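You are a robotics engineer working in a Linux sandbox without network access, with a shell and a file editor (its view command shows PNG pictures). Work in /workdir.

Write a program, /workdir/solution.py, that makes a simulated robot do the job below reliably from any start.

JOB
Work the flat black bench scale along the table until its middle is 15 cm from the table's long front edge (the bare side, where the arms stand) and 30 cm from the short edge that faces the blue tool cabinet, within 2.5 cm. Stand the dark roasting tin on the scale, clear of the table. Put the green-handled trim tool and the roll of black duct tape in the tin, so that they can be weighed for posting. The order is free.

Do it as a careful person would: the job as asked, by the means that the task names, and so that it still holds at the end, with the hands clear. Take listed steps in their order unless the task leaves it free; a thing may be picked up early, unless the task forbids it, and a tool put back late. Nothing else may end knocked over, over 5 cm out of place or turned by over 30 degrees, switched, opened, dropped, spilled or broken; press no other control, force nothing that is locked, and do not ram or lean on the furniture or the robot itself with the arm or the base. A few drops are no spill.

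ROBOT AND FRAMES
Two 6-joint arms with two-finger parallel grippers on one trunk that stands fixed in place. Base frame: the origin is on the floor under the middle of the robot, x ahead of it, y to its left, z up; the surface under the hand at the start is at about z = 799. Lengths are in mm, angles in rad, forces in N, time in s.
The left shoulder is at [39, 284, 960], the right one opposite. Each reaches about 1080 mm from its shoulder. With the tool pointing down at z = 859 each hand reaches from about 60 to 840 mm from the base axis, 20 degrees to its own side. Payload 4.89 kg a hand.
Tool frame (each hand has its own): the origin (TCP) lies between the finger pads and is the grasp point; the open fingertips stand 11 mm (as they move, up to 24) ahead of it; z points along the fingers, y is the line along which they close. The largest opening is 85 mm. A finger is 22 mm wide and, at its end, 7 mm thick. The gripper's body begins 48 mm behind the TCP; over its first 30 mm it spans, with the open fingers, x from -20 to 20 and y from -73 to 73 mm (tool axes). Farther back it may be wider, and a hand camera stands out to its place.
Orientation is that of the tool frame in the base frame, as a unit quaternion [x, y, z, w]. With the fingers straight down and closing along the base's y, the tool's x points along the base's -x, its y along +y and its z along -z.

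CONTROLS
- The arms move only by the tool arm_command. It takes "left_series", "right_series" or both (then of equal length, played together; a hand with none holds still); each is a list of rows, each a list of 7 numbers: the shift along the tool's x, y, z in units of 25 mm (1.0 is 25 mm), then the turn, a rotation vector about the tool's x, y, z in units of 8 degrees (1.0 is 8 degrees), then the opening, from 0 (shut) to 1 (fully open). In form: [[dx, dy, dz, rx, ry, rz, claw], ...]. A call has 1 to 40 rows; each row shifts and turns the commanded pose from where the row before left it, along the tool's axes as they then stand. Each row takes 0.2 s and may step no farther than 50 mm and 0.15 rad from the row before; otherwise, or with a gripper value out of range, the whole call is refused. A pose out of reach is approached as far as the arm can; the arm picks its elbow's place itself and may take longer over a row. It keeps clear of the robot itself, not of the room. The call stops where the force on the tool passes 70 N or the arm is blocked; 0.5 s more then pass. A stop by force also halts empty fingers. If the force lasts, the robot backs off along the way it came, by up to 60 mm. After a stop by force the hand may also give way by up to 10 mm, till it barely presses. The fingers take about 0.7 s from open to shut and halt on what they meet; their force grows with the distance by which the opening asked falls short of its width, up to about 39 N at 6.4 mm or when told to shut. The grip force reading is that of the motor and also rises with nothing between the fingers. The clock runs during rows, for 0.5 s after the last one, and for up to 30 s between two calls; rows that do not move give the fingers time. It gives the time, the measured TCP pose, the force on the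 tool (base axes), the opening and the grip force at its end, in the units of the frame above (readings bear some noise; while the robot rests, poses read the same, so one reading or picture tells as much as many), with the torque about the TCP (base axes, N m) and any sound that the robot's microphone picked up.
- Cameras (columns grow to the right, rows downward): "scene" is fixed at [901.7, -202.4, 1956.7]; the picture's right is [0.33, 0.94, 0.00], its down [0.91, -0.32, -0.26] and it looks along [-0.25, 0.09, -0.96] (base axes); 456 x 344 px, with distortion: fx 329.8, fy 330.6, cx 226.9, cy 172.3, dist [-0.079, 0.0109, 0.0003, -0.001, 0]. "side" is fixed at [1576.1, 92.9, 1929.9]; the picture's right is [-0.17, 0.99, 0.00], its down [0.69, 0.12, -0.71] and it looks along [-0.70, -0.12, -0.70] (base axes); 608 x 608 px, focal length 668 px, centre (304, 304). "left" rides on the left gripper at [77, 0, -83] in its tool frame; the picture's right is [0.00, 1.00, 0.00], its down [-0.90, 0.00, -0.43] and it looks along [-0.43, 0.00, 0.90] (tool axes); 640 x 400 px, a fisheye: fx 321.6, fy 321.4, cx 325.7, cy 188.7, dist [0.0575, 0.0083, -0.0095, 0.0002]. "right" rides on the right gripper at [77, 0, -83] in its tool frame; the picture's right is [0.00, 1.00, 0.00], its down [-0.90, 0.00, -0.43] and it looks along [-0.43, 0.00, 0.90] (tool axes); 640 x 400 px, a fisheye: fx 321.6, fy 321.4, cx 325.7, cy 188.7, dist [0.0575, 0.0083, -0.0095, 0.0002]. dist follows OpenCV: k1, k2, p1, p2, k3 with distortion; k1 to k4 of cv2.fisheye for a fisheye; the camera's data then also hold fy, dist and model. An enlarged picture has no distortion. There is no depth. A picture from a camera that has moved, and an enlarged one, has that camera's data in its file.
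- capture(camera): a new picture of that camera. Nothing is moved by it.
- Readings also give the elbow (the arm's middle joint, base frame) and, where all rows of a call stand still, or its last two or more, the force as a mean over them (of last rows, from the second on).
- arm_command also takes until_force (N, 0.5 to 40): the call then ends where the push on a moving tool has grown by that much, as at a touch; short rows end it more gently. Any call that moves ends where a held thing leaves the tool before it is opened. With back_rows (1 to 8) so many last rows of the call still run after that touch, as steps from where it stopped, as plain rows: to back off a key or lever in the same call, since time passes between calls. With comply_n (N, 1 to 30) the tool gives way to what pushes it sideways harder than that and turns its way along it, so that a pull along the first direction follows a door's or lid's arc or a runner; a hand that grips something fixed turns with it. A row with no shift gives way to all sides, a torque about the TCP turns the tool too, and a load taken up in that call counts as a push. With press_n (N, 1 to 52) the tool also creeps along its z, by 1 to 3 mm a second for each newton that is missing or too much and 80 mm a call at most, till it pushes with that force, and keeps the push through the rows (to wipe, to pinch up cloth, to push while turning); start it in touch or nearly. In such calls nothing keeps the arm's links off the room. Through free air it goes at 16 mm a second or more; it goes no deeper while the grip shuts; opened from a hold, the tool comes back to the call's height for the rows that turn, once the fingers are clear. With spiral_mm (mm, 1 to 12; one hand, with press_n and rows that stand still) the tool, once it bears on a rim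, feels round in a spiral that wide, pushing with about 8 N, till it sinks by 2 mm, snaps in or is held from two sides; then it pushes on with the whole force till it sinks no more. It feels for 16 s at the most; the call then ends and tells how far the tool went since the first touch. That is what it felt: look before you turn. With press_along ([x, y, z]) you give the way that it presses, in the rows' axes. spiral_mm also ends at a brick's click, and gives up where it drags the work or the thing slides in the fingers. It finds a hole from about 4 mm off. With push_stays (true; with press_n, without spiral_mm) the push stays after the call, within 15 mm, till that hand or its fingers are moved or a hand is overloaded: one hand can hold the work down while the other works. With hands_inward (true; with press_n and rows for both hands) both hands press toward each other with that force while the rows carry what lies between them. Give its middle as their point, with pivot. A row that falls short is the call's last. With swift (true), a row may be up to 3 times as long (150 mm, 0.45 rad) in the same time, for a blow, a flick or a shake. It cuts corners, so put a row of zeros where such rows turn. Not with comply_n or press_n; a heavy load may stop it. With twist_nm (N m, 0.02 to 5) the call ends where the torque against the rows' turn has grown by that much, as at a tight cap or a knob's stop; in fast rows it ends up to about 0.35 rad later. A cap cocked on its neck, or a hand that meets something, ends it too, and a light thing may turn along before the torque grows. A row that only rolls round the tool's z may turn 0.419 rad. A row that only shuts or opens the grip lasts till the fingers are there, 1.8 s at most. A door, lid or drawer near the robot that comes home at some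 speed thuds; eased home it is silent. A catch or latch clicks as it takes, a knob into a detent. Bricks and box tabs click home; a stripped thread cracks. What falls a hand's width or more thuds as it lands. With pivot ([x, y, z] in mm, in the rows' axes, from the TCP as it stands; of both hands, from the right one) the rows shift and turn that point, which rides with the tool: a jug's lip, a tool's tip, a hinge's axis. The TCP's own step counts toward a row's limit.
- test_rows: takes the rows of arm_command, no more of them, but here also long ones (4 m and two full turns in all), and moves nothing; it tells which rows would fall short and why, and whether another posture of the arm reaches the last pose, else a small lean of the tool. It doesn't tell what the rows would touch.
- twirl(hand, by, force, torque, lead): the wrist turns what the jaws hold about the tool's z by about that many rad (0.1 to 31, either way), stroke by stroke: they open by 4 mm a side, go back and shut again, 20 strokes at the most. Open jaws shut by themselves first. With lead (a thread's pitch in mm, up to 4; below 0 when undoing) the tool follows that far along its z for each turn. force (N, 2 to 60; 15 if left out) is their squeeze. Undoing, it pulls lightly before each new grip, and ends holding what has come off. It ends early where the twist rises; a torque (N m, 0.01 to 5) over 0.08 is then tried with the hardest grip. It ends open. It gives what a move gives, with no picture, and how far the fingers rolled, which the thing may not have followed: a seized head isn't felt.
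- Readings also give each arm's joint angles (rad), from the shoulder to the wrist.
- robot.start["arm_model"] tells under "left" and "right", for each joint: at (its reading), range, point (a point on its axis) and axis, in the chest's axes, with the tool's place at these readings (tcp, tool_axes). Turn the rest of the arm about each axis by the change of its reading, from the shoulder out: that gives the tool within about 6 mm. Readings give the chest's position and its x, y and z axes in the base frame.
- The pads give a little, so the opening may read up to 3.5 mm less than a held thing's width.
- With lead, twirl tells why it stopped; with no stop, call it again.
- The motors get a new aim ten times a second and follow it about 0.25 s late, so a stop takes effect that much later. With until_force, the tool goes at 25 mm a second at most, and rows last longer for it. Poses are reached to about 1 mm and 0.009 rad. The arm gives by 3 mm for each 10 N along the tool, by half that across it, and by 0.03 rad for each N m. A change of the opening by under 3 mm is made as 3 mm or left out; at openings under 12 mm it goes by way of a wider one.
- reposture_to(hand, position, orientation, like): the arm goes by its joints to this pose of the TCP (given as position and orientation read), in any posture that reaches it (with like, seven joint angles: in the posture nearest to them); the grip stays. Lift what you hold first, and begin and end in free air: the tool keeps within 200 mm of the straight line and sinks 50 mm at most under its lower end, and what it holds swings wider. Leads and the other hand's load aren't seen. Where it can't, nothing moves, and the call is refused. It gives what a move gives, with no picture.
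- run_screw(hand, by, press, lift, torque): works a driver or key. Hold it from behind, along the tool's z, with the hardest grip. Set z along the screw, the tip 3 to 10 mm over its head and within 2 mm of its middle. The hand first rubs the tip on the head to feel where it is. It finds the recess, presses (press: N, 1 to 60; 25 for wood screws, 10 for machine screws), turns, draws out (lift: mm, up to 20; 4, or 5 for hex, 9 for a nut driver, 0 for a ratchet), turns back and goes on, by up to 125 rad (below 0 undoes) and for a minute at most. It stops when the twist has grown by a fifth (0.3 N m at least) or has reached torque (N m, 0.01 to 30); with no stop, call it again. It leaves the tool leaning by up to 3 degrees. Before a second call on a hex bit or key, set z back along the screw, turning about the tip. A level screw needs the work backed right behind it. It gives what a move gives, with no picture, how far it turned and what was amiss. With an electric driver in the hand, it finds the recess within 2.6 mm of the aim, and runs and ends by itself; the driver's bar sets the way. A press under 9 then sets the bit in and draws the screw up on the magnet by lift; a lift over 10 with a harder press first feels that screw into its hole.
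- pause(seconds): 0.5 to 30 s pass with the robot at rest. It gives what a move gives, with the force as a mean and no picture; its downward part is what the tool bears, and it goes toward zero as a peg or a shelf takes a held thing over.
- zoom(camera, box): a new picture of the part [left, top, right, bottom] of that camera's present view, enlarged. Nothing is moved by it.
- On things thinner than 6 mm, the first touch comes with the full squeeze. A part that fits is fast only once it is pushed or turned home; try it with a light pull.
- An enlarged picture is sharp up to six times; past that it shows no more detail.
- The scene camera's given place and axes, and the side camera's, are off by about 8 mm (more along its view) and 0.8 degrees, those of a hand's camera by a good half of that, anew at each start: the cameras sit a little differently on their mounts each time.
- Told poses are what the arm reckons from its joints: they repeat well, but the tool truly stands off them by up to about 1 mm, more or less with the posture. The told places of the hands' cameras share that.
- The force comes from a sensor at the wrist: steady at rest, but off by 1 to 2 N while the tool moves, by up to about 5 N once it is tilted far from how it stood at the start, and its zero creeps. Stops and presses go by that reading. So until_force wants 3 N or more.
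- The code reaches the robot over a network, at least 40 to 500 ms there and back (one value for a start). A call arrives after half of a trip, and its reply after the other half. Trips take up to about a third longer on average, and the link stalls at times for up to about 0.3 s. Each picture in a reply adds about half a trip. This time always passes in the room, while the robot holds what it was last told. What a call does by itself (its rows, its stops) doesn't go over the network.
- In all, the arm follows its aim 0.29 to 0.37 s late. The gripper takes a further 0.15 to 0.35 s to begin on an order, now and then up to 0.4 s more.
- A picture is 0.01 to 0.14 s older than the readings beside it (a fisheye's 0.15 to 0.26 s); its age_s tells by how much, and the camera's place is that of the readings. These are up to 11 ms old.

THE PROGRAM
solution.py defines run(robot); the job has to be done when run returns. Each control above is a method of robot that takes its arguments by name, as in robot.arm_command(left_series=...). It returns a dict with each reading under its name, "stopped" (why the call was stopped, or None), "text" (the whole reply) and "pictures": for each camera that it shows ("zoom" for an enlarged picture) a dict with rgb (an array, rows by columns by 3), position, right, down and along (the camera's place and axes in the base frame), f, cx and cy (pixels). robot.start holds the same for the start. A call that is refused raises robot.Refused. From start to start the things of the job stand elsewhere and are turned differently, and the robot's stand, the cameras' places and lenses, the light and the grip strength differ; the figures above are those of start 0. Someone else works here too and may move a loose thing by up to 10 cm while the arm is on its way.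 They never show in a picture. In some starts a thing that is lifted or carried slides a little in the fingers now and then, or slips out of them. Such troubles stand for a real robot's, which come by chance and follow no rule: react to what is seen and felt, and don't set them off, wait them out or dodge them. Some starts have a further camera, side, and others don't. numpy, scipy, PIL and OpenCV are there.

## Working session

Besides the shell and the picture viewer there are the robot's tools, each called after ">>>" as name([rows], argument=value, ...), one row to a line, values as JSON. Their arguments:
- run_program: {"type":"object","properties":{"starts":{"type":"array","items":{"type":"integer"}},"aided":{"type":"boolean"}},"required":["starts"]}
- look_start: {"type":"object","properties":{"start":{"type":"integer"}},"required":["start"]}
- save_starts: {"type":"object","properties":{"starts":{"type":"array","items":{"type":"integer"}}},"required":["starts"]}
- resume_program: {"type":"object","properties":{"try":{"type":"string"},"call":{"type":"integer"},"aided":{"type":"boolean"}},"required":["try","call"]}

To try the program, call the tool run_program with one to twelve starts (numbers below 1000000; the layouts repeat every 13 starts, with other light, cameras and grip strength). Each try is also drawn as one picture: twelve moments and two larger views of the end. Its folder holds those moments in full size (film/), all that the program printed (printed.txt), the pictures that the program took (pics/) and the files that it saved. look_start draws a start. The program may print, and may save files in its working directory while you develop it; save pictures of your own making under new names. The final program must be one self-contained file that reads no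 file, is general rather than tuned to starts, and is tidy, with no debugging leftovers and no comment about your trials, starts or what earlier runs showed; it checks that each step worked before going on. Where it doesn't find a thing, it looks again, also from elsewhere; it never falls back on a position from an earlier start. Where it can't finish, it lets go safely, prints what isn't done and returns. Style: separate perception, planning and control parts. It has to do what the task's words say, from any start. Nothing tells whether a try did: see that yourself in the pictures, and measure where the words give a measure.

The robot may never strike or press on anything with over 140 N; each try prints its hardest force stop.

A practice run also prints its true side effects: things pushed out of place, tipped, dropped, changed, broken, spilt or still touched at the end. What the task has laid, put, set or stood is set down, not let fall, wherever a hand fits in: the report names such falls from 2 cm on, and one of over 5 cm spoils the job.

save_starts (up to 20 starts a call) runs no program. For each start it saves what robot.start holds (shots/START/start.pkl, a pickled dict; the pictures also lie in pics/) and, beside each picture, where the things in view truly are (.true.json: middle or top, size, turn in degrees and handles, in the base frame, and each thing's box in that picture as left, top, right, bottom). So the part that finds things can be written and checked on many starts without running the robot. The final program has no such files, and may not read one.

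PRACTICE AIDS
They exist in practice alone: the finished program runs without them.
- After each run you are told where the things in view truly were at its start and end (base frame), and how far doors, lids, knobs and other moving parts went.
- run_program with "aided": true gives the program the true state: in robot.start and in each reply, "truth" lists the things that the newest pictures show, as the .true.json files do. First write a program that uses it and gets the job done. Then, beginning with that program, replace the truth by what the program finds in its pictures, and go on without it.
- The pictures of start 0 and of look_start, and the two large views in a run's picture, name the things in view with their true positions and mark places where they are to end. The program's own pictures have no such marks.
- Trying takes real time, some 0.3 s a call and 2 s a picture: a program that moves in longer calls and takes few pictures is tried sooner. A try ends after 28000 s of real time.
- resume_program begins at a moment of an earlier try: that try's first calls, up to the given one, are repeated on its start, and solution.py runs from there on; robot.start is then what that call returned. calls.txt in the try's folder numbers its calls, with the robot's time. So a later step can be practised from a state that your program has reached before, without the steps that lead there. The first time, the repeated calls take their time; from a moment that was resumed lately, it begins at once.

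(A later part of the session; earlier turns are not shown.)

```bash
cd /workdir && sed -n 1,400p solution.py
```

```text
"""Slide the bench scale to its place, stand the roasting tin on it, and lay the trim tool and the tape in the tin.

Parts: shapes and geometry, perception, planning, control, and the job that ties them together.
Lengths are in mm, angles in rad, forces in N, all in the robot's base frame unless said otherwise.
"""
import copy
import itertools
import math
from collections import Counter
from dataclasses import dataclass, field

import cv2
import numpy as np
from scipy.optimize import least_squares
from scipy.spatial.transform import Rotation

# ======================================================================================================
# Shapes and geometry
# ======================================================================================================

DEG = math.pi / 180
UP = np.array([0.0, 0.0, 1.0])
HANDS = ("left", "right")

NOMINAL_SURFACE = 799.0
MAT_THICKNESS = 3.0
# Corner frame: where the front edge and the short edge by the cabinet would meet; x runs away from the front edge.
TABLE_CORNER, TABLE_BEVEL = 30.0, 8.0
GOAL_FROM_CORNER = (150.0, 300.0)
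GOAL_TOLERANCE = 25.0

# Scale frame: the middle of its top; x runs from the display to the far end.
SCALE_HALF, SCALE_CORNER, SCALE_HEIGHT = (110.0, 85.0), 22.0, 18.0
DISPLAY_X, DISPLAY_HALF = -86.0, (12.5, 31.0)
# Tin frame: the middle of its rim; x runs across it, y along it.
TIN_HALF, TIN_CORNER, TIN_HEIGHT, TIN_FLANGE, TIN_FLOOR = (100.0, 148.0), 38.0, 50.0, 10.0, 4.0
TIN_INSIDE_HALF, TIN_INSIDE_CORNER, TIN_FOOT_INSET = (83.0, 130.0), 22.0, 16.0
# Tape frame: the middle of its upper face.
TAPE_RADIUS, CORE_RADIUS, TAPE_HEIGHT = 58.0, 41.6, 49.0
# Trim tool frame: on its axis in the middle of the handle, level as it lies; x runs toward the fork.
TOOL_PROFILE = np.array([(-64, 7.0), (-61, 12.5), (-53, 15.3), (-38, 16.5), (-2, 16.5), (13, 15.5), (28, 13.0),
                         (38, 12.8), (55, 14.3), (61, 13.5), (62, 9.0), (69, 10.5), (77, 5.0), (79, 2.4),
                         (147, 2.4), (182, 9.5), (190, 9.0)])
TOOL_AXIS_HEIGHT, TOOL_AXIS_SLOPE = 15.0, -0.025
# Its green patches: the middle and half the length along the axis, and the angle round it from the top.
TOOL_PATCHES = ([(-10.2, 30.2, angle * DEG) for angle in (-125, -55, 55, 125)]
                + [(45.2, 8.8, angle * DEG) for angle in (-125, -55, 0, 55, 125, 180)])

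FULL_OPENING = 85.0


def heading(angle):
    return np.array([math.cos(angle), math.sin(angle), 0.0])


def wrap(angle, period=2 * math.pi):
    return (angle + period / 2) % period - period / 2


def unit(v):
    return v / (np.linalg.norm(v, axis=-1, keepdims=True) + 1e-12)


def bearing(direction):
    return math.atan2(direction[1], direction[0])


def turn(vector):
    return Rotation.from_rotvec(vector).as_matrix()


def swing(a, b):
    """Rotation vector of the shortest turn from direction a to direction b."""
    axis = np.cross(a, b)
    return unit(axis) * math.atan2(np.linalg.norm(axis), a @ b)


def flat_distance(a, b):
    return math.hypot(a[0] - b[0], a[1] - b[1])


def at_height(point, z):
    return np.array([point[0], point[1], z], float)


@dataclass
class Pose:
    p: np.ndarray
    R: np.ndarray

    @staticmethod
    def level(point, yaw=0.0):
        return Pose(np.array(point, float), turn(UP * yaw))

    def __matmul__(self, other):
        return Pose(self.to_world(other.p), self.R @ other.R)

    def inverse(self):
        return Pose(-self.R.T @ self.p, self.R.T)

    def to_world(self, points):
        return np.asarray(points, float) @ self.R.T + self.p

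    def to_local(self, points):
        return (np.asarray(points, float) - self.p) @ self.R

    def moved(self, shift):
        return Pose(self.p + shift, self.R)

    def at_height(self, z):
        return Pose(at_height(self.p, z), self.R)

    def backed(self, distance):
        return self.moved(-self.R[:, 2] * distance)

    def levelled(self):
        return Pose.level(self.p, self.yaw)

    @property
    def yaw(self):
        return bearing(self.R[:, 0])

    @property
    def tilt(self):
        return math.acos(min(1.0, abs(self.R[2, 2])))


HAND_DOWN = np.diag([-1.0, 1.0, -1.0])


def hand_pose(point, yaw, lean=(0.0, 0.0, 0.0)):
    """Fingers down, the camera looking toward `yaw`, the wrist leant along the level vector `lean` by its length."""
    return Pose(np.array(point, float), turn(np.cross(UP, lean)) @ turn(UP * yaw) @ HAND_DOWN)


def yaw_and_lean(pose):
    """The inverse of hand_pose."""
    tip = swing(UP, -pose.R[:, 2])
    return Pose(pose.p, turn(-tip) @ pose.R @ HAND_DOWN).yaw, np.cross(tip, UP)


def fingertip_reach(opening):
    """How far the fingertips stand ahead of the TCP; they swing on a parallel linkage."""
    return math.sqrt(57.0 ** 2 - (opening / 2 - 5.5) ** 2) - 32.5


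def gripper_boxes(opening):
    """Rough boxes (low corner, high corner) round the fingers and their links, in the tool frame."""
    tip, gap = fingertip_reach(opening), opening / 2
    one_side = [((-12, gap - 1, tip - 40), (12, gap + 9, tip + 1)),
                ((-12, gap + 3, tip - 55), (12, gap + 17, tip - 12)),
                ((-20, gap - 4, tip - 58), (20, gap + 26, tip - 36)),
                ((-20, gap * 0.55 + 2, -62), (20, gap * 0.6 + 46, tip - 50)),
                ((-20, 6, -90), (20, 74, -52))]
    return one_side + [((a[0], -b[1], a[2]), (b[0], -a[1], b[2])) for a, b in one_side]


WRIST_BOXES = [((-42, -42, -140), (42, 42, -48)), ((-60, -60, -320), (60, 60, -140)), ((35, -25, -130), (105, 25, -60))]


def rounded_rectangle(half, radius, spacing):
    """Points on the outline at z = 0, and their outward normals."""
    points, normals = [], []
    for quarter in range(4):
        out, along = heading(quarter * math.pi / 2), heading((quarter + 1) * math.pi / 2)
        depth, span = half[quarter % 2], half[1 - quarter % 2] - radius
        count = int(2 * span / spacing)
        for k in range(count):
            points.append(out * depth + along * span * ((2 * k + 1) / count - 1))
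            normals.append(out)
        count = round(radius * math.pi / 2 / spacing)
        for k in range(count):
            normals.append(heading((quarter + (k + 0.5) / count) * math.pi / 2))
            points.append(out * (depth - radius) + along * span + normals[-1] * radius)
    return np.array(points), np.array(normals)


def circle(radius, spacing):
    return rounded_rectangle((radius, radius), radius, spacing)


def distance_outside(points, half, radius):
    """Signed distance of local points from a rounded rectangle; negative inside it."""
    q = np.abs(np.asarray(points)[..., :2]) - (np.array(half) - radius)
    return np.linalg.norm(np.maximum(q, 0), axis=-1) + np.minimum(q.max(axis=-1), 0) - radius


def tool_radius(x):
    return np.interp(x, TOOL_PROFILE[:, 0], TOOL_PROFILE[:, 1])


# ======================================================================================================
# Perception: pictures and the calibration of the hands' cameras
# ======================================================================================================

class Grid:
    """A level raster: rows run along the base's x, columns along its y."""

    def __init__(self, low, high, cell):
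        self.low, self.cell = np.array(low[:2], float), cell
        self.shape = tuple(int((high[k] - low[k]) / cell) + 1 for k in range(2))

    @staticmethod
    def around(point, reach, cell):
        return Grid(np.array(point[:2]) - reach, np.array(point[:2]) + reach, cell)

    def point(self, row, column, z):
        row, column = np.broadcast_arrays(row, column)
        return np.stack([self.low[0] + row * self.cell, self.low[1] + column * self.cell, np.full(row.shape, z)], -1)

    def points(self, z):
        return self.point(*np.indices(self.shape), z)


class View:
    """One picture with its camera; `hidden` marks the pixels that the robot's hands cover."""

    def __init__(self, picture, hands=(), own=None, mount=None):
        self.lens, self.hands, self.own = picture, hands, own
        self.rgb = np.asarray(picture["rgb"], np.float32)
        axes = np.stack([picture[key] for key in ("right", "down", "along")], axis=1)
        self.told = Pose(np.array(picture["position"], float), axes)
        self.remount(np.zeros(6) if mount is None else mount)

    def remount(self, mount):
        self.camera = self.told @ Pose(mount[:3], turn(mount[3:]))
        self.hidden = np.zeros(self.rgb.shape[:2], np.uint8)
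        lattice = np.array(list(itertools.product(np.linspace(0, 1, 5), repeat=3)))
        for name, pose, opening in self.hands:
            for low, high in gripper_boxes(opening) + ([] if name == self.own else WRIST_BOXES):
                self.hide(pose.to_world(np.array(low) + lattice * np.subtract(high, low)))

    def hide(self, points):
        pixels, ahead = self.project(points)
        if ahead.sum() > 2:
            outline = cv2.convexHull(pixels[ahead].round().astype(np.int32))
            cv2.fillConvexPoly(self.hidden, outline, 1)
            cv2.polylines(self.hidden, [outline], True, 1, 7)

    def behind(self, things):
        """This view with what the things (shape, pose) cover marked as hidden too."""
        view = copy.copy(self)
        view.hidden = self.hidden.copy()
        for shape, pose in things:
            view.hide(pose.to_world(shape.hull))
        return view

    def project(self, points):
        """Pixels of the points, and which of them lie in the lens's field."""
        x, y, z = np.moveaxis(self.camera.to_local(points), -1, 0)
        r = np.hypot(x, y) + 1e-9
        angle = np.arctan2(r, z)
        model, k = self.lens.get("model"), self.lens.get("dist")
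        if model == "fisheye":
            a2 = angle * angle
            gain = angle * (1 + a2 * (k[0] + a2 * (k[1] + a2 * (k[2] + a2 * k[3])))) / r
            u, v, ahead = x * gain, y * gain, angle < 78 * DEG
        else:
            ahead = angle < 55 * DEG
            u, v = np.where(ahead, x / np.maximum(z, 1), 0), np.where(ahead, y / np.maximum(z, 1), 0)
            if model:
                r2 = u * u + v * v
                gain = 1 + r2 * (k[0] + r2 * (k[1] + r2 * k[4]))
                u, v = (u * gain + 2 * k[2] * u * v + k[3] * (r2 + 2 * u * u),
                        v * gain + k[2] * (r2 + 2 * v * v) + 2 * k[3] * u * v)
        lens = self.lens
        pixels = np.stack([lens["cx"] + lens["f"] * u, lens["cy"] + lens.get("fy", lens["f"]) * v], -1)
        return pixels - 0.5, ahead

    def sample(self, points):
        """Colours at a two-dimensional array of points, and which of them are seen."""
        pixels, ahead = self.project(points)
        pixels = pixels.astype(np.float32)
        colours = cv2.remap(self.rgb, pixels, None, cv2.INTER_LINEAR, borderMode=cv2.BORDER_REPLICATE)
        hidden = cv2.remap(self.hidden, pixels, None, cv2.INTER_NEAREST, borderValue=1)
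        return colours, ahead & (hidden == 0)

    def overhead(self, grid, z):
        """The picture as seen from straight above, true for whatever lies at height z."""
        fine = Grid(grid.low - grid.cell / 4, grid.low + (np.array(grid.shape) - 0.6) * grid.cell, grid.cell / 2)
        colours, seen = self.sample(fine.points(z))
        size = grid.shape[::-1]
        return (cv2.resize(colours, size, interpolation=cv2.INTER_AREA),
                cv2.resize(seen.astype(np.float32), size, interpolation=cv2.INTER_AREA) > 0.99)


def match_patches(first, second, z):
    """Pairs of points at height z under which the two views show the same patch of texture."""
    patch, search = 9, 20
    grid = Grid.around((first.camera.p + second.camera.p) / 2, 330, 1.5)
    greys, usable = [], []
    for view in (first, second):
        colours, seen = view.overhead(grid, z)
        grey = cv2.GaussianBlur(colours.mean(axis=2), (0, 0), 0.8)
        greys.append(grey - cv2.GaussianBlur(grey, (0, 0), 5))
        seen &= np.linalg.norm(grid.points(z) - view.camera.p, axis=-1) < 1.7 * (view.camera.p[2] - z)
        usable.append(cv2.erode(seen.astype(np.uint8), np.ones((2 * patch + 7,) * 2, np.uint8)))
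    both, rim = usable[0] & usable[1], patch + search
    both[:rim], both[-rim:], both[:, :rim], both[:, -rim:] = 0, 0, 0, 0
    corners = cv2.goodFeaturesToTrack(np.arcsinh(greys[0] / 6), 400, 0.01, 7, mask=both, blockSize=7)
    pairs = []
    for column, row in [] if corners is None else corners[:, 0].astype(int):
        score = cv2.matchTemplate(greys[1][row - rim:row + rim + 1, column - rim:column + rim + 1],
                                  greys[0][row - patch:row + patch + 1, column - patch:column + patch + 1],
                                  cv2.TM_CCOEFF_NORMED)
        i, j = np.unravel_index(score.argmax(), score.shape)
        if score[i, j] > 0.7 and 0 < i < 2 * search and 0 < j < 2 * search:
            di, dj = peak_offset(*score[i - 1:i + 2, j]), peak_offset(*score[i, j - 1:j + 2])
            pairs.append((grid.point(row, column, z), grid.point(row + i + di - search, column + j + dj - search, z)))
    return np.array(pairs).reshape(-1, 2, 3)


def peak_offset(before, at, after):
    return np.clip(0.5 * (before - after) / np.minimum(before - 2 * at + after, -1e-9), -0.5, 0.5)


def calibrate_mount(views, surface):
    """How a hand's camera truly sits on its mount (shift, turn), from its views of a patterned, level surface."""
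    rays = []
    for first, second in itertools.combinations(views, 2):
        pairs = match_patches(first, second, surface)
        if len(pairs):
            rays.append([(v.told, unit(v.camera.to_local(pairs[:, k]))) for k, v in enumerate((first, second))])
    if sum(len(pair[0][1]) for pair in rays) < 40:
        return np.zeros(6)

    def misfit(x, softness):
        mount, gaps = Pose(x[:3], turn(x[3:])), []
        for pair in rays:
            hits = []
            for told, directions in pair:
                camera = told @ mount
                along = directions @ camera.R.T
                hits.append(camera.p + along * ((surface - camera.p[2]) / along[:, 2:]))
            gaps.append((hits[0] - hits[1])[:, :2])
        gaps = np.concatenate(gaps)
        size = (gaps ** 2).sum(axis=1, keepdims=True) / softness ** 2 + 1e-12
        soft = gaps / softness * np.sqrt(np.log1p(size) / size)
        return np.concatenate([0.4 * soft.ravel(), x[:3] / 4, x[3:] / (0.45 * DEG)])

    x = np.zeros(6)
    for softness in (8.0, 3.0, 1.2):
        x = least_squares(misfit, x, args=(softness,), x_scale=[1, 1, 1, 0.003, 0.003, 0.003]).x
    return x


# ======================================================================================================
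# Perception: finding things by their edges
# ======================================================================================================

# What the inside of an edge looks like, as weights on the outward change of the log of red, green and blue.
DARK, LIGHT, WARM, COOL, GREEN, WHITE = range(6)
CUES = np.array([(0.33, 0.33, 0.33), (-0.33, -0.33, -0.33), (-0.9, 0.0, 0.9),
                 (0.7, 0.0, -1.1), (0.3, -0.7, 0.4), (1.5, 0.0, -1.9)], np.float32)


def log_colour(rgb):
    return np.log(rgb + 14)


@dataclass
class Edges:
    """Points on a thing's edges, their outward normals, the edges' directions there, and their cues."""
    points: np.ndarray
    normals: np.ndarray
    tangents: np.ndarray
    cues: np.ndarray

    @staticmethod
    def flat(outline, cue, shift=(0, 0, 0)):
        points, normals = outline
        return Edges(points + shift, normals, np.cross(UP, normals), np.full(len(points), cue))

    @staticmethod
    def join(*parts):
        return Edges(*(np.concatenate(column) for column in zip(*(vars(part).values() for part in parts))))

    def pick(self, which):
        return Edges(*(column[which] for column in vars(self).values()))

    def inset(self, inward, down):
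        return Edges(self.points - self.normals * inward - UP * down, self.normals, self.tangents, self.cues)

    def slant(self, eye):
        """How far outside each edge the eye stands, as a share of its height above it."""
        return ((eye - self.points) * self.normals).sum(axis=1) / max(eye[2], 1.0)


def corner_edges(eye):
    table = Edges.flat(rounded_rectangle((500, 500), TABLE_CORNER, 7), WHITE, (500, 500, -TABLE_BEVEL))
    return table.pick((table.points[:, 0] < 250) & (table.points[:, 1] < 320))


def scale_edges(eye):
    top = Edges.flat(rounded_rectangle(SCALE_HALF, SCALE_CORNER, 7), DARK)
    side_shows = top.slant(eye) > 0.15
    return Edges.join(top.pick(~side_shows), top.inset(2, SCALE_HEIGHT - 3).pick(side_shows),
                      Edges.flat(rounded_rectangle(DISPLAY_HALF, 1, 4), LIGHT, (DISPLAY_X, 0, 0)))
```

```bash
cd /workdir && sed -n 400,800p solution.py
```

```text
def tin_edges(eye):
    rim = Edges.flat(rounded_rectangle(TIN_HALF, TIN_CORNER, 9), DARK)
    slant, depth = rim.slant(eye), TIN_HEIGHT - 2
    side_shows = slant > TIN_FOOT_INSET / depth
    flange_shows = (slant > -1.5) & (slant < (0.7 if eye[2] < 120 else 0.1))
    return Edges.join(rim.pick(~side_shows), rim.inset(TIN_FOOT_INSET, depth).pick(side_shows),
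                      rim.inset(TIN_FLANGE, 0).pick(flange_shows))


def tape_edges(eye):
    return Edges.join(Edges.flat(circle(TAPE_RADIUS, 5), COOL), Edges.flat(circle(CORE_RADIUS, 4), WARM))


def tool_outline(eye, x, cue):
    """The outline that the trim tool, nearly a body of revolution, shows to the eye at these places on its axis."""
    radius, slope = tool_radius(x), tool_radius(x + 0.5) - tool_radius(x - 0.5)
    toward = unit(eye * [0, 1, 1])
    cosine = (radius + slope * (eye[0] - x)) / math.hypot(eye[1], eye[2])
    beside = np.sqrt(np.maximum(0, 1 - cosine ** 2))[:, None] * np.cross([1, 0, 0], toward)
    for out in (cosine[:, None] * toward + beside, cosine[:, None] * toward - beside):
        points = x[:, None] * [1, 0, TOOL_AXIS_SLOPE] + radius[:, None] * out
        normals = unit(out - slope[:, None] * [1, 0, 0])
        yield Edges(points, normals, unit(np.cross(normals, eye - points)), np.full(len(x), cue)).pick(abs(cosine) < 1)


def tool_patch(eye, middle, half_length, angle):
    """The border of one green patch on the handle, as far as it faces the eye."""
    girth, half_width = 15.0, 3.7
    flat, flat_normals = rounded_rectangle((half_length, half_width), half_width, 3.0)
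    x, angle = flat[:, 0] + middle, angle + flat[:, 1] / girth
    out = np.stack([0 * x, np.sin(angle), np.cos(angle)], axis=1)
    points = x[:, None] * [1, 0, TOOL_AXIS_SLOPE] + tool_radius(x)[:, None] * out
    normals = flat_normals * [1, 0, 0] + flat_normals[:, 1:2] * np.cross(out, [1, 0, 0])
    facing = (unit(eye - points) * out).sum(axis=1) > 0.3
    return Edges(points, normals, np.cross(out, normals), np.full(len(x), GREEN)).pick(facing)


def tool_edges(eye):
    return Edges.join(*tool_outline(eye, np.array([-63.5, -62.5, -61.5, -60, -57, -54, -50, -46, 24, 28, 32]), DARK),
                      *tool_outline(eye, np.arange(86, 182, 4.0), LIGHT),
                      *(tool_patch(eye, *patch) for patch in TOOL_PATCHES))


def prism(outline, depth):
    return np.concatenate([outline[0], outline[0] - UP * depth])


@dataclass(eq=False)
class Shape:
    """A thing's edges, points round its body, its origin's height as it stands, and how it is searched for.

    `props` lists the rises and the turns (in its own frame) with which it may lie propped up on something.
    """
    name: str
    edges: callable
    hull: np.ndarray
    height: float
    cell: float
    yaws: np.ndarray
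    props: list


def tipped_props(rise, angle, count):
    return [(rise, turn(angle * DEG * heading(2 * math.pi * k / count))) for k in range(count)]


ANY_YAW = np.arange(0, 360, 4) * DEG
TIN_HULL = np.concatenate([rounded_rectangle(TIN_HALF, TIN_CORNER, 20)[0],
                           rounded_rectangle(TIN_INSIDE_HALF, 20, 20)[0] - UP * TIN_HEIGHT])
TOOL_HULL = np.array([(x, r * math.sin(a), r * math.cos(a)) for x, r in TOOL_PROFILE for a in ANY_YAW[::9]])
TOOL_PROPS = [(rise, Rotation.from_euler("xy", (roll, pitch), degrees=True).as_matrix()) for roll in (0, 45, 90, -45)
              for rise, pitch in ((0, 0), (12, -12), (25, 12), (30, 0), (55, 0))]

CORNER = Shape("table's corner", corner_edges, np.zeros((1, 3)), 0.0, 3.0, np.arange(-14, 15, 2) * DEG, [])
SCALE = Shape("scale", scale_edges, prism(rounded_rectangle(SCALE_HALF, SCALE_CORNER, 20), SCALE_HEIGHT),
              SCALE_HEIGHT, 3.0, ANY_YAW, [])
TIN = Shape("tin", tin_edges, TIN_HULL, TIN_HEIGHT, 3.5, ANY_YAW[:45], tipped_props(0, 0, 1) + tipped_props(10, 6, 4))
TAPE = Shape("tape", tape_edges, prism(circle(TAPE_RADIUS, 15), TAPE_HEIGHT), TAPE_HEIGHT, 2.0, np.zeros(1),
             tipped_props(15, 0, 1) + tipped_props(20, 32, 8))
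TOOL = Shape("trim tool", tool_edges, TOOL_HULL, TOOL_AXIS_HEIGHT, 2.0, ANY_YAW, TOOL_PROPS)


@dataclass
class Sighting:
    """A fitted pose, the share of the edges in view that the picture bears out, and the share that is in view."""
    pose: Pose
    fit: float
    seen: float


def edge_responses(view, grid, z, cues, directions):
    """For each cue and each outward direction, how much each cell of the grid looks like such an edge."""
    colours, seen = view.overhead(grid, z)
    seen = cv2.erode(seen.astype(np.uint8), np.ones((5, 5), np.uint8))
    responses = {}
    for cue in cues:
        slope = np.dstack(np.gradient(cv2.GaussianBlur(log_colour(colours) @ CUES[cue], (0, 0), 0.7)))
        slope *= (seen / (np.linalg.norm(slope, axis=2) + 0.05))[..., None]
        slope = cv2.GaussianBlur(slope, (0, 0), 1.0)
        responses[cue] = [(slope @ (100 * heading(2 * math.pi * k / directions)[:2])).astype(np.int16)
                          for k in range(directions)]
    return responses


def guess_poses(shape, view, middle, reach, count):
    """The likeliest level poses of the shape within `reach` of `middle`, at its height."""
    edges, directions = shape.edges(UP * 1e4), 16
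    rim = int(np.linalg.norm(edges.points, axis=1).max() / shape.cell) + 1
    grid = Grid.around(middle, reach + rim * shape.cell, shape.cell)
    responses = edge_responses(view, grid, middle[2], np.unique(edges.cues), directions)
    rows, columns = grid.shape[0] - 2 * rim, grid.shape[1] - 2 * rim
    scores = np.zeros((len(shape.yaws), rows, columns), np.int16)
    for score, yaw in zip(scores, shape.yaws):
        cells = np.round(edges.points @ turn(UP * yaw)[:2].T / shape.cell).astype(int) + rim
        facing = np.round((np.arctan2(edges.normals[:, 1], edges.normals[:, 0]) + yaw) * directions / (2 * math.pi))
        for (i, j), cue, k in zip(cells, edges.cues, facing.astype(int) % directions):
            score += responses[cue][k][i:i + rows, j:j + columns]
    poses = []
    for _ in range(count):
        k, i, j = np.unravel_index(scores.argmax(), scores.shape)
        poses.append(Pose.level(grid.point(i + rim, j + rim, middle[2]), shape.yaws[k]))
        scores[np.abs(wrap(shape.yaws - shape.yaws[k])) < 30 * DEG, max(0, i - 6):i + 7, max(0, j - 6):j + 7] = -1
    return poses


def match_edges(shape, view, pose, reach):
    """For each edge point in view: the plane through the camera in which the picture shows that edge.

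    Gives the local points, the planes (normals and offsets, scaled to give pixels) and the edges' strengths, and
    tells for all of the shape's edge points whether they are in view.
    """
    edges = shape.edges(pose.to_local(view.camera.p))
    points, normals = pose.to_world(edges.points), edges.normals @ pose.R.T
    tangents = edges.tangents @ pose.R.T
    pixel = np.linalg.norm(points - view.camera.p, axis=1) / view.lens["f"]
    across = unit(np.cross(tangents, points - view.camera.p))
    across *= np.sign((across * normals).sum(axis=1))[:, None]
    span = max(3.0, reach / np.median(pixel))
    steps = np.arange(-math.ceil(span) - 3, math.ceil(span) + 3.1, 0.5)
    probes = points[:, None] + (across * pixel[:, None])[:, None] * steps[:, None]
    profile, seen = 0, True
    for sideways in (-1.2, 0, 1.2):
        colours, visible = view.sample(probes + (tangents * pixel[:, None] * sideways)[:, None])
        profile, seen = profile + (log_colour(colours) * CUES[edges.cues][:, None]).sum(axis=2) / 3, seen & visible
    rise = cv2.filter2D(profile, -1, np.array([[-1, -2, -3, -3, -2, 0, 2, 3, 3, 2, 1]], np.float32) / 11)
    clear = cv2.erode(seen.astype(np.uint8), np.ones((1, 9), np.uint8)) > 0
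    peak = (rise >= np.roll(rise, 1, axis=1)) & (rise > np.roll(rise, -1, axis=1)) & (np.abs(steps) <= span) & clear
    strength = np.where(peak, np.maximum(rise, 0) / (np.abs(rise) + 0.12), 0)
    best = (strength * (1 - 0.5 * (steps / span) ** 2)).argmax(axis=1).clip(1, len(steps) - 2)
    each = np.arange(len(points))
    offset = steps[best] + 0.5 * peak_offset(*(rise[each, best + k] for k in (-1, 0, 1)))
    planes = unit(np.cross(tangents, points + across * (pixel * offset)[:, None] - view.camera.p)) / pixel[:, None]
    in_view = clear[:, len(steps) // 2]
    found = edges.points, planes, planes @ view.camera.p, strength[each, best]
    return *(column[in_view] for column in found), in_view


# How far a fit may leave its start: sideways, in height, and in tilt.
STANDING, HELD, CHECKED = (20.0, 5.0, 1.5 * DEG), (20.0, 15.0, 12 * DEG), (3.0, 1.0, 0.5 * DEG)


def refine(shape, views, start, reach, freedom):
    """Fit the shape's pose to the views, from a start whose edges are off by up to `reach`."""
    sideways, lift, tilt = freedom
    spread = np.array([sideways, sideways, lift, tilt, tilt, sideways / 100 if len(shape.yaws) > 1 else 1e-4])

    def posed(x):
        return Pose(start.p + x[:3], turn(x[3:]) @ start.R)

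    def gaps(x):
        return (posed(x).to_world(points) * planes).sum(axis=1) - offsets

    x, nudges = np.zeros(6), np.diag([0.1, 0.1, 0.1, 1e-3, 1e-3, 1e-3])
    for share in (1, 1, 0.6, 0.35, 0.2, 0.1, 0.1):
        matches = [match_edges(shape, view, posed(x), reach * share) for view in views]
        points, planes, offsets, strength, in_view = map(np.concatenate, zip(*matches))
        if len(points) < 12:
            return Sighting(start, 0.0, 0.0)
        for _ in range(4):
            gap = gaps(x)
            slope = np.stack([(gaps(x + nudge) - gap) / nudge.sum() for nudge in nudges], axis=1)
            softness = max(1.0, 1.5 * np.median(np.abs(gap)))
            weight = 0.3 * strength ** 2 / (softness ** 2 + gap ** 2)
            x -= np.linalg.solve(slope.T * weight @ slope + np.diag(spread ** -2.0),
                                 slope.T * weight @ gap + x / spread ** 2)
    near = np.abs(gaps(x)) < np.maximum(1.8, np.linalg.norm(planes, axis=1))
    return Sighting(posed(x), float(np.mean(near * np.clip(strength / 0.5, 0, 1))), float(in_view.mean()))


def merit(sighting):
    return sighting.fit * sighting.seen ** 0.3


def best_of(sightings):
    return max(sightings, key=merit)


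def search(shape, view, middle, reach):
    """The best sighting of the shape within `reach` of `middle`: standing at about that height, or else propped up."""
    sightings = [refine(shape, [view], guess, 7, STANDING) for guess in guess_poses(shape, view, middle, reach, 5)]
    best = best_of(sightings)
    # A fit can lock on to the wrong one of two parallel edges, so its neighbours are tried too.
    for _ in range(2):
        starts = [Pose.level(best.pose.to_world(9 * heading(k * math.pi / 2)), best.pose.yaw) for k in range(4)]
        best = best_of([best] + [refine(shape, [view], start, 4, STANDING) for start in starts])
    if best.fit < 0.87 and shape.props:
        others = [sighting.pose for sighting in sightings[:2] if flat_distance(sighting.pose.p, best.pose.p) > 10]
        propped = search_propped(shape, view, [best.pose, *others])
        if propped.fit > max(0.8, best.fit + 0.07) and propped.pose.p[2] > middle[2] - 15:
            return propped
    return best


def search_propped(shape, view, guesses):
    """The best sighting of a thing that lies on or leans against another, where the view shows these level guesses."""
    sightings = []
    for guess, (rise, tip) in itertools.product(guesses, shape.props):
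        toward = view.camera.p - guess.p
        sightings.append(refine(shape, [view], Pose(guess.p + toward * rise / toward[2], guess.R @ tip), 10, HELD))
    for count in (4, 2, 1):
        leaders = sorted(sightings, key=merit)[-count:]
        sightings = [refine(shape, [view], leader.pose, 8, HELD) for leader in leaders]
    return sightings[0]


def search_held(shape, view, hand, expected):
    """The best sighting of a thing in the hand at this pose; it may have slid or swung since it was last seen."""
    slides = [Pose(np.array(shift, float), turn(np.array(spin) * DEG)) for shift, spin in (
        ((10, 0, 0), (0, 0, 0)), ((-10, 0, 0), (0, 0, 0)), ((20, 0, 0), (0, 0, 0)), ((-20, 0, 0), (0, 0, 0)),
        ((0, 0, 9), (0, 0, 0)), ((0, 0, 0), (7, 0, 0)), ((0, 0, 0), (-7, 0, 0)), ((0, 0, 0), (0, 8, 0)),
        ((0, 0, 0), (0, -8, 0)))]
    best = refine(shape, [view], expected, 8, HELD)
    for _ in range(3):
        before = best
        best = best_of([best] + [refine(shape, [view], hand @ slide @ hand.inverse() @ best.pose, 8, HELD)
                                 for slide in slides])
        if best.fit < before.fit + 0.02:
            break
    return best


def clutter(view, points):
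    """From 0 to 1, how unlike the surface round them the view is at these points; dark counts most."""
    around, seen = view.sample(Grid.around(points.mean(axis=(0, 1)), 150, 5).points(points[..., 2].mean()))
    usual = np.median(log_colour(around[seen]).mean(axis=-1)) if seen.any() else 0.0
    colours, seen = view.sample(points)
    change = log_colour(colours).mean(axis=-1) - usual
    return np.where(seen, np.clip(-2 * change - 0.7, 0, 1) + np.clip(2 * change - 0.6, 0, 0.4), 0.15)


# ======================================================================================================
# Planning
# ======================================================================================================

ARM_BASE = {"left": np.array([60.0, 420.0, 0.0]), "right": np.array([60.0, -420.0, 0.0])}
WRIST_BEHIND, WRIST_ASIDE, WRIST_RANGE = 242.0, 133.0, 160 * DEG
CAMERA_PLACE, SIGHT_LINE = np.array([77.0, 0.0, -83.0]), np.array([-0.27, 0.0, 0.96])

PARKED = {"left": hand_pose((400, 560, 1150), 0), "right": hand_pose((400, -660, 1150), 0)}
SURVEY = {"right": [hand_pose((330, -400, 1150), 0), hand_pose((720, -420, 1080), 0),
                    hand_pose((760, -380, 1020), 90 * DEG, (0, 0.3, 0)),
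                    hand_pose((760, -440, 1020), -80 * DEG, (0, -0.3, 0))],
          "left": [hand_pose((350, 330, 1150), 0), hand_pose((700, 250, 1080), 0),
                   hand_pose((760, 200, 1020), -90 * DEG, (0, -0.3, 0)),
                   hand_pose((760, 250, 1020), 80 * DEG, (0, 0.3, 0))]}
SWEEP = [(x, y) for x in (450, 800) for y in (-550, -200, 150, 500)]

# Heights above the table: over everything that stands near the work, and where fingertips begin to feel their way.
TRAVEL_HEIGHT, HOVER_HEIGHT = 150.0, 90.0
# Free places in the corner's frame: two on the bare strip, and one by the short edge.
TOUCH_SPOT, STAGE, LANE = (80.0, 90.0, 0.0), (145.0, 700.0, 0.0), (400.0, 78.0, 0.0)

PUSH_GAP, PUSH_BAND, FINGER_HALF_WIDTH = 8.0, (112.0, 180.0), 11.0
# The tin stands across the scale, far enough from the display's end to spare the tare button.
TIN_ON_SCALE = (25.0, 0.0, TIN_HEIGHT)
TIN_PINCH, TIN_LEAN, TIN_LIFT = np.array([92.0, 90.0, -14.0]), 14 * DEG, 42.0
TOOL_BUTT_IN_TIN, TOOL_FORK_IN_TIN = np.array([-4.0, 124.0, 0.0]), np.array([62.0, -120.0, 0.0])
TAPE_PINCH = (48.0, 0.0, -11.0)
WALL_SLOPE = 0.17


def arm_heading(hand, pose):
    wrist = pose.backed(WRIST_BEHIND).p - ARM_BASE[hand]
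    aside = math.asin(min(1.0, WRIST_ASIDE / math.hypot(wrist[0], wrist[1])))
    return bearing(wrist) + (aside if hand == "left" else -aside)


def wrist_angle(hand, pose):
    return wrap(yaw_and_lean(pose)[0] - arm_heading(hand, pose))


def wrist_allows(hand, stations):
    """Whether the hand's wrist stays within its range from station to station."""
    angles = np.array([wrist_angle(hand, station[hand]) for station in stations if hand in station])
    return np.abs(angles).max() < WRIST_RANGE and np.abs(np.diff(angles, prepend=angles[0])).max() < math.pi


def sweep_between(hand, a, b):
    """The turn about the vertical from one pose of the hand to another, the way that the wrist's range allows."""
    return wrist_angle(hand, b) - wrist_angle(hand, a) + wrap(arm_heading(hand, b) - arm_heading(hand, a))


def steps_between(hand, a, b, step, spin):
    turning = abs(sweep_between(hand, a, b)) + np.linalg.norm(yaw_and_lean(b)[1] - yaw_and_lean(a)[1])
    return max(1, math.ceil(np.linalg.norm(b.p - a.p) / step), math.ceil(turning / spin))


def interpolate(hand, a, b, steps):
    (yaw, lean), (_, last_lean), sweep = yaw_and_lean(a), yaw_and_lean(b), sweep_between(hand, a, b)
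    return [hand_pose(a.p + (b.p - a.p) * t, yaw + sweep * t, lean + (last_lean - lean) * t)
            for t in np.linspace(0, 1, steps + 1)]


def viewpoint(hand, point, yaw, distance):
    """The hand's pose that shows the point above the fingers in its picture; it leans where the reach is short."""
    def aimed(lean):
        pose = hand_pose((0, 0, 0), yaw, lean)
        return pose.moved(point - pose.to_world(CAMERA_PLACE + SIGHT_LINE * distance))

    outward = at_height(aimed(np.zeros(3)).p - ARM_BASE[hand], 0)
    reach = np.linalg.norm(outward)
    return aimed(unit(outward) * np.clip((np.clip(reach, 280, 760) - reach) / (distance + 160), -0.6, 0.6))


def hover(pose, table):
    """The pose drawn back along the fingers until their tips are above all that stands near."""
    return pose.backed(max(45.0, (table + HOVER_HEIGHT + 20 - pose.p[2]) / abs(pose.R[2, 2])))


def tipped(pose, angle):
    """The hand turned about the line along which its fingers close."""
    return pose @ Pose(np.zeros(3), turn(np.array([0.0, angle, 0.0])))


@dataclass
class Transfer:
    """One way to move a thing: the thing as it stands, the hands' poses at it, and the thing's poses on its way."""
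    label: tuple
    thing: Pose
    grasps: dict
    route: list

    def hands_for(self, pose):
        return {hand: pose @ self.thing.inverse() @ grasp for hand, grasp in self.grasps.items()}

    def stations(self, table):
        """The hands' poses from over the thing to the end of its way."""
        way_in = [{hand: pose} for hand, grasp in self.grasps.items() for pose in (hover(grasp, table), grasp)]
        return way_in + [self.hands_for(pose) for pose in self.route]


def by_cost(options):
    return [option for _, option in sorted(options, key=lambda pair: pair[0])]


def plan_pushes(scale, corner, goal):
    """Straight pushes that bring the scale nearer to the goal, best first: both open fingers flat on one side.

    A push is cut short where the scale would leave the bare strip between the front edge and the mat.
    """
    depth, options = corner.to_local(scale.p)[0], []
    for side in range(4):
        inward = -heading(scale.yaw + side * math.pi / 2)
        length, deeper = (goal - scale.p) @ inward, inward @ corner.R[:, 0]
        room = PUSH_BAND[1] - depth if deeper > 0 else depth - PUSH_BAND[0]
        length = min(length, room / max(abs(deeper), 0.01))
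        spot = scale.p - inward * (SCALE_HALF[side % 2] + FINGER_HALF_WIDTH + PUSH_GAP)
        for flip, lean in itertools.product((0, math.pi), (0.0, 22 * DEG)) if length > 2 else ():
            height = corner.p[2] + 6 + fingertip_reach(FULL_OPENING) + FINGER_HALF_WIDTH * math.sin(lean)
            start = hand_pose(at_height(spot, height), bearing(-inward) + flip, inward * lean)
            push = Transfer((side, lean), scale, {"right": start}, [scale.moved(inward * (length + PUSH_GAP))])
            options.append((10 * flip + 150 * lean - length, push))
    return by_cost(options)


def crowds(tin, scale):
    """Whether the tin, with its handles, leaves the fingers too little room round the scale."""
    return distance_outside(tin.to_local(scale.to_world(SCALE.hull)), np.add(TIN_HALF, (0, 25)), TIN_CORNER).min() < 45


def half_turned(pose):
    return pose @ Pose.level((0, 0, 0), math.pi)


def aligned(tin, yaw):
    """The tin's pose, told the one of its two ways that is nearer to this yaw."""
    return tin if abs(wrap(tin.yaw - yaw)) < math.pi / 2 else half_turned(tin)


def glide(start, end):
    """Level poses from start to end, with little turn between one and the next."""
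    sweep = wrap(end.yaw - start.yaw)
    return [Pose.level(start.p + (end.p - start.p) * t, start.yaw + sweep * t)
            for t in np.linspace(0, 1, 2 + int(abs(sweep) / (10 * DEG)))]


def wall_pinch(tin, side, along, facing, tip):
    """The hand's pose on one of the tin's long walls, leaning as the wall does."""
    upright = hand_pose(TIN_PINCH * (side, along, 1), facing * math.pi / 2, (side * TIN_LEAN, 0, 0))
    return tipped(tin @ upright, tip * 12 * DEG)
```

```bash
cd /workdir && sed -n 800,1140p solution.py
```

```text
    return tipped(tin @ upright, tip * 12 * DEG)


def plan_lift(tin, seat, table):
    """Ways for both hands to carry the tin low to its seat; they pinch the long walls near opposite corners."""
    seat = aligned(seat, 0)
    tin = aligned(tin, seat.yaw)
    if abs(wrap(seat.yaw - tin.yaw)) > 45 * DEG:
        return []
    height = max(table + TIN_HEIGHT + TIN_LIFT, tin.p[2] + 20)
    route = glide(tin.at_height(height), seat.at_height(height)) + [seat]
    return [Transfer(("lift", facing), tin,
                     {"left": wall_pinch(tin, 1, 1, facing, 0), "right": wall_pinch(tin, -1, -1, -1, tip)}, route)
            for tip in (0, 1, -1) for facing in (-1, 1)]


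def plan_slide(tin, seat):
    """Ways for the left hand to slide the tin over the table to its seat and turn it there; best first."""
    options = []
    for end, side, facing, tip in itertools.product((seat, half_turned(seat)), (1, -1), (1, -1), (0, 1, -1)):
        route = [tin.moved(UP * 2)] + glide(Pose.level(end.p + UP * 2, tin.yaw), end.moved(UP * 2)) + [end]
        options.append((abs(wrap(end.yaw - tin.yaw)) + 4 * abs(tip),
                        Transfer(("slide", side), tin, {"left": wall_pinch(tin, side, 0, facing, tip)}, route)))
    return by_cost(options)


def gap_to_walls(tin, points, height):
    """How far the points are from the tin's walls, this high above its floor."""
    return WALL_SLOPE * height - distance_outside(tin.to_local(points), TIN_INSIDE_HALF, TIN_INSIDE_CORNER)


def gap_to_tool(tool, points):
    x = np.arange(TOOL_PROFILE[0, 0], TOOL_PROFILE[-1, 0], 4.0)
    axis = tool.to_world(x[:, None] * [1, 0, 0])
    return (np.linalg.norm(points[..., None, :2] - axis[:, :2], axis=-1) - tool_radius(x)).min(axis=-1)


def tool_seats(tin, tape):
    """The slanting places for the trim tool that leave a corner of the tin to the tape; best first."""
    options = []
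    for mirror in itertools.product((1, -1), (1, -1), (1,)):
        butt, fork = TOOL_BUTT_IN_TIN * mirror, TOOL_FORK_IN_TIN * mirror
        origin = (butt + fork) / 2 - unit(fork - butt) * TOOL_PROFILE[[0, -1], 0].mean()
        seat = tin @ Pose.level(at_height(origin, TIN_FLOOR + TOOL_AXIS_HEIGHT - TIN_HEIGHT), bearing(fork - butt))
        crowding = 0 if tape is None else max(0, TAPE_RADIUS + 5 - gap_to_tool(seat, tape.p))
        options.append((crowding + abs(wrap(seat.yaw + math.pi / 2)), seat))
    return by_cost(options)


def tape_seat(tin, tool):
    """The place in the tin that leaves the tape most room, and how much that is."""
    spots = tin.to_world(Grid.around((0, 0), 100, 1.5).points(TIN_FLOOR + TAPE_HEIGHT - TIN_HEIGHT).reshape(-1, 3))
    spots = spots[gap_to_walls(tin, spots, 0) > TAPE_RADIUS + 3]
    room = np.minimum(gap_to_walls(tin, spots, 0), gap_to_tool(tool, spots)) - TAPE_RADIUS
    return spots[room.argmax()], room.max()


def carry_height(shape, tin):
    """The height of the thing's origin at which it passes over the tin's rim and all that lies on the way."""
    return tin.p[2] + 28 + shape.height


def finger_patch(hand, near, far, half_width):
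    """Points beside the hand's middle, on the side of its y axis, at the level of its TCP."""
    level = hand_pose(hand.p, yaw_and_lean(hand)[0])
    x, y = np.meshgrid(np.linspace(-half_width, half_width, 9), np.linspace(near, far, 9))
    return level.to_world(np.stack([x, y, 0 * x], axis=-1))


def plan_tool(hand, tool, view, tin, tape, corner):
    """Ways to take the trim tool across its handle, turn it over the bare strip and bring it to the tin; best first."""
    height, options = carry_height(TOOL, tin), []
    lifted = tool.levelled().at_height(height)
    roll = Pose(np.zeros(3), lifted.R.T @ turn(swing(tool.R[:, 0], lifted.R[:, 0])) @ tool.R)
    stage = at_height(corner.to_world((STAGE[0], min(corner.to_local(tool.p)[1], STAGE[1]), 0)), height)
    for (rank, seat), x, flip, tip in itertools.product(enumerate(tool_seats(tin, tape)), (4, -10, -24, 18),
                                                        (0, math.pi), (0, 1, -1)):
        grasp = tipped(hand_pose(tool.to_world((x, 0, 0)) + UP * (11 + 2 * abs(tip)), tool.yaw + flip), tip * 20 * DEG)
        in_way = max(clutter(view, finger_patch(grasp.moved(-UP * 11), side * 21, side * 34, 14)).mean()
                     for side in (1, -1))
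        route = [lifted, Pose(stage, lifted.R), Pose.level(stage, seat.yaw), seat.at_height(height), seat]
        options.append((4 * in_way + abs(x - 4) / 40 + flip / 3 + 2 * abs(tip) + 3 * rank,
                        Transfer((x,), tool, {hand: grasp}, [pose @ roll for pose in route])))
    return by_cost(options)


def plan_tape(tape, view, tin, tool, corner):
    """Ways to pinch the tape's wall where nothing stands beside it and to bring it to the tin; best first.

    From the back of the table it goes by the short edge, so as not to pass over what lies on the mat.
    """
    spot, height, options = tape_seat(tin, tool)[0], carry_height(TAPE, tin), []
    detour = [at_height(corner.to_world(LANE), height)] if corner.to_local(tape.p)[0] > LANE[0] else []
    directions = np.arange(24) * 15 * DEG
    fingers = spot + np.array([heading(angle) for angle in directions]) * (TAPE_RADIUS + 16)
    room = np.minimum(gap_to_walls(tin, fingers, 20) - 10, gap_to_tool(tool, fingers))
    ends = directions[np.argsort(-room)[:3]]
    for angle, facing in itertools.product(directions, (1, -1)):
        start = tape @ Pose.level((0, 0, 0), angle - tape.yaw)
        upright = start @ hand_pose(TAPE_PINCH, -facing * math.pi / 2)
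        in_way = sum(clutter(view, finger_patch(upright, facing * near, facing * far, width)).mean()
                     for near, far, width in ((16, 36, 16), (16, 75, 30)))
        way_out = [Pose.level(point, start.yaw) for point in [at_height(tape.p, height), *detour]]
        for (rank, end), tip in itertools.product(enumerate(ends), np.array([0, 15, -15, 28, -28]) * DEG):
            seat, grasp = Pose.level(spot, end), tipped(upright, tip)
            cost = (5 * in_way + abs(wrap(end - angle)) / 6 + abs(wrist_angle("right", upright)) / 10 + rank / 5
                    + 4 * (grasp.tilt ** 2 + tip ** 2) + (tape.p[2] - grasp.p[2]) / 40)
            options.append((cost, Transfer((round(angle / (60 * DEG)),), start, {"right": grasp},
                                           [*way_out, seat.at_height(height), seat])))
    return by_cost(options)


def stands_on(tin, scale):
    """Whether the tin stands level on the scale, above the table and off the tare button."""
    x, y, z = scale.levelled().to_local(tin.p)
    return (13 < x < 55 and abs(y) < 35 and abs(z - TIN_HEIGHT) < 8 and tin.tilt < 3 * DEG
            and abs(wrap(tin.yaw - scale.yaw, math.pi)) < 12 * DEG)


def lies_in(shape, pose, tin):
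    """Whether all of the thing is within the tin's rim, and it reaches well down into the tin."""
    body = tin.to_local(pose.to_world(shape.hull))
    lowest_allowed = -TIN_HEIGHT / 2
    return distance_outside(body, TIN_HALF, TIN_CORNER).max() < -4 and body[:, 2].min() < lowest_allowed


# ======================================================================================================
# Control
# ======================================================================================================

# The longest step and turn of one row.
COARSE, BRISK, CAREFUL, SLOW, GENTLE = (150.0, 0.6), (45.0, 0.14), (26.0, 0.09), (10.0, 0.04), (3.0, 0.02)
MOST_ROWS = 40


class Setback(Exception):
    """A step did not work out."""


class Arms:
    """The two arms, moved from station to station; a station gives the pose of one hand or of both."""

    def __init__(self, robot):
        self.robot, self.readings = robot, dict(robot.start)
        self.opening = {hand: FULL_OPENING for hand in HANDS}

    def call(self, control, **arguments):
        try:
            reply = getattr(self.robot, control)(**arguments)
        except self.robot.Refused as refusal:
            raise Setback(f"the robot refused a call ({refusal})") from refusal
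        self.readings.update(reply)
        return reply

    def pose(self, hand):
        return Pose(np.array(self.readings[f"{hand}_position"], float),
                    Rotation.from_quat(self.readings[f"{hand}_orientation"]).as_matrix())

    def width(self, hand):
        return self.readings[f"{hand}_width"]

    def rows(self, stations, pace):
        """For each hand that the stations name, the rows that take it through them."""
        now = {hand: self.pose(hand) for station in stations for hand in station}
        rows = {hand: [] for hand in now}
        for station in stations:
            then = {**now, **station}
            steps = max(steps_between(hand, now[hand], then[hand], *pace) for hand in now)
            for hand in now:
                poses = interpolate(hand, now[hand], then[hand], steps)
                rows[hand] += [self.row(hand, a.inverse() @ b) for a, b in zip(poses, poses[1:])]
            now = then
        return rows

    def row(self, hand, step):
        spin = Rotation.from_matrix(step.R).as_rotvec()
        return [*(step.p / 25).tolist(), *(spin / (8 * DEG)).tolist(), self.opening[hand] / FULL_OPENING]

    def play(self, rows, **options):
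        """Run the rows; gives why they were stopped, or None."""
        for first in range(0, max(map(len, rows.values())), MOST_ROWS):
            series = {f"{hand}_series": part[first:first + MOST_ROWS] for hand, part in rows.items()}
            stopped = self.call("arm_command", **series, **options)["stopped"]
            if stopped:
                return stopped
        return None

    def can_reach(self, stations):
        series = {f"{hand}_series": part for hand, part in self.rows(stations, COARSE).items()}
        try:
            return "fall short" not in self.call("test_rows", **series)["text"]
        except Setback:
            return False

    def move(self, *stations, pace=BRISK):
        stopped = self.play(self.rows(stations, pace))
        if stopped:
            raise Setback(f"a move was cut short ({stopped})")

    def feel(self, station, force):
        """Go slowly toward the station until a hand meets this force; gives how far short of it the hands stay."""
        self.play(self.rows([station], GENTLE), until_force=force)
        return max(float(np.linalg.norm(target.p - self.pose(hand).p)) for hand, target in station.items())

    def grip(self, hands, opening):
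        if any(self.opening[hand] != opening for hand in hands):
            self.opening.update(dict.fromkeys(hands, opening))
            self.play({hand: [self.row(hand, Pose.level((0, 0, 0)))] for hand in hands})

    def travel(self, hand, target, safe_height):
        """Take the empty hand to the target: up first, then across, and down last."""
        here = self.pose(hand)
        if np.linalg.norm(target.p - here.p) < 5 and np.abs(target.R - here.R).max() < 0.03:
            return
        poses = [here.backed((safe_height - here.p[2]) / abs(here.R[2, 2]))] if here.p[2] < safe_height - 5 else []
        poses += [target.at_height(safe_height)] if target.p[2] < safe_height - 5 else []
        self.move(*({hand: pose} for pose in [*poses, target]))

    def picture(self, hand, mount):
        """A picture from the hand's camera, taken once the arms have come to rest."""
        self.call("pause", seconds=0.5)
        hands = [(name, self.pose(name), self.width(name)) for name in HANDS]
        return View(self.call("capture", camera=hand)["pictures"][hand], hands, hand, mount)


# ======================================================================================================
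# Looking: where the things are
# ======================================================================================================

GOOD_FIT, LIGHT_TOUCH = 0.72, 4.0
LOOK_DISTANCE = {SCALE: 370.0, TIN: 400.0, TAPE: 290.0, TOOL: 300.0}


def other(hand):
    return HANDS[1 - HANDS.index(hand)]


def below(view):
    """The place that the view is about."""
    return view.camera.p + view.camera.R[:, 2] * 150


class Lookout:
    """Moves the hands' cameras about and keeps what they have shown."""

    def __init__(self, arms):
        self.arms, self.known, self.alarms = arms, {}, Counter()
        self.mounts = {hand: np.zeros(6) for hand in HANDS}
        self.table, self.surveyed = NOMINAL_SURFACE, False

    def travel(self, hand, target):
        self.arms.travel(hand, target, self.table + TRAVEL_HEIGHT)

    def park(self, hand):
        self.travel(hand, PARKED[hand])

    def look(self, hand, target=None):
        if target is not None:
            self.travel(hand, target)
        return self.arms.picture(hand, self.mounts[hand])

    def survey(self):
        """Feel the table's height, calibrate both cameras on the mat's pattern, and find the corner and the things."""
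        views = {}
        for hand in HANDS:
            self.park(other(hand))
            views[hand] = [self.look(hand, target) for target in SURVEY[hand]]
        if not any(self.spot(SCALE, view, below(view), 420) for view in views["right"][:2]):
            self.locate(SCALE, "right")
        self.find_corner(views["right"][0])
        self.touch_table()
        for hand in HANDS:
            self.mounts[hand] = calibrate_mount(views[hand], self.table + MAT_THICKNESS)
            for view in views[hand]:
                view.remount(self.mounts[hand])
        self.find_corner(views["right"][0])
        for shape, hand in ((TIN, "left"), (TOOL, "left"), (TAPE, "right")):
            ordered = views[hand][:2] if shape is TIN else views[hand][1::-1]
            any(self.spot(shape, view, below(view), 420) for view in ordered)
        self.surveyed = True

    def touch_table(self):
        spot = hand_pose(self.known[CORNER].to_world(TOUCH_SPOT) + UP * fingertip_reach(FULL_OPENING), 0)
        self.travel("right", spot.moved(UP * 45))
        if self.arms.feel({"right": spot.moved(-UP * 40)}, LIGHT_TOUCH) < 3:
            raise Setback("the table's top is not to be felt")
        self.table = self.arms.pose("right").p[2] - fingertip_reach(FULL_OPENING)

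    def find_corner(self, view):
        """Find the corner before the scale and to its right; the one behind the scale is only the mat's."""
        middle = at_height(self.known[SCALE].p - (350, 450, 0), self.table)
        for aim in ((300, 100, 0), (200, -50, 0), (400, 200, 0), (150, 200, 0), None):
            sighting = search(CORNER, view, middle, 300)
            if sighting.fit > GOOD_FIT and sighting.seen > 0.6:
                self.known[CORNER] = sighting.pose.levelled().at_height(self.table)
                return
            if aim is not None:
                view = self.look("right", viewpoint("right", middle + aim, -20 * DEG, 430))
        raise Setback("the table's corner is not to be seen")

    def covers(self, shape):
        """What is known to stand on or over the shape."""
        over = {SCALE: (TIN,), TIN: (TAPE,), TOOL: (TAPE,)}.get(shape, ()) if shape in self.known else ()
        return [(thing, self.known[thing]) for thing in over
                if thing in self.known and flat_distance(self.known[thing].p, self.known[shape].p) < 220]

    def ground(self, shape, place):
        """The height of what the shape would stand on at this place."""
        def over(thing, half, radius):
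            return thing in self.known and distance_outside(self.known[thing].to_local(place), half, radius) < 0

        if shape in (TAPE, TOOL) and over(TIN, TIN_HALF, TIN_CORNER):
            return self.ground(TIN, self.known[TIN].p) + TIN_FLOOR
        if shape is not SCALE and over(SCALE, SCALE_HALF, SCALE_CORNER):
            return self.table + SCALE_HEIGHT
        return self.table + (MAT_THICKNESS if shape in (TAPE, TOOL) else 0.0)

    def spot(self, shape, view, place, reach):
        """Search this view for the shape within reach of the place, and note its pose."""
        covers = self.covers(shape)
        view, ground = view.behind(covers), self.ground(shape, place)
        sighting = search(shape, view, at_height(place, ground + shape.height), reach)
        place = sighting.pose.p
        if self.ground(shape, place) != ground:
            again = search(shape, view, at_height(place, self.ground(shape, place) + shape.height), 30)
            sighting = sighting if sighting.fit > again.fit + 0.07 else again
        found = sighting.fit > GOOD_FIT and sighting.seen > 0.6
        if found or (covers and sighting.fit > 0.8 and sighting.seen > 0.22):
            self.known[shape] = sighting.pose
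            return True
        return False

    def spot_near(self, shape, view):
        """Search the view round the shape's last known place, first closely and then widely."""
        return any(self.spot(shape, view, self.known[shape].p, reach) for reach in (30, 190))

    def look_near(self, shape, hand):
        """Look at the shape's last known place from up to three sides; gives the view that shows it, or None."""
        self.park(other(hand))
        for yaw, farther in ((0, 1.0), (60 * DEG, 1.2), (-60 * DEG, 1.2)):
            view = self.look(hand, viewpoint(hand, self.known[shape].p, yaw, LOOK_DISTANCE[shape] * farther))
```

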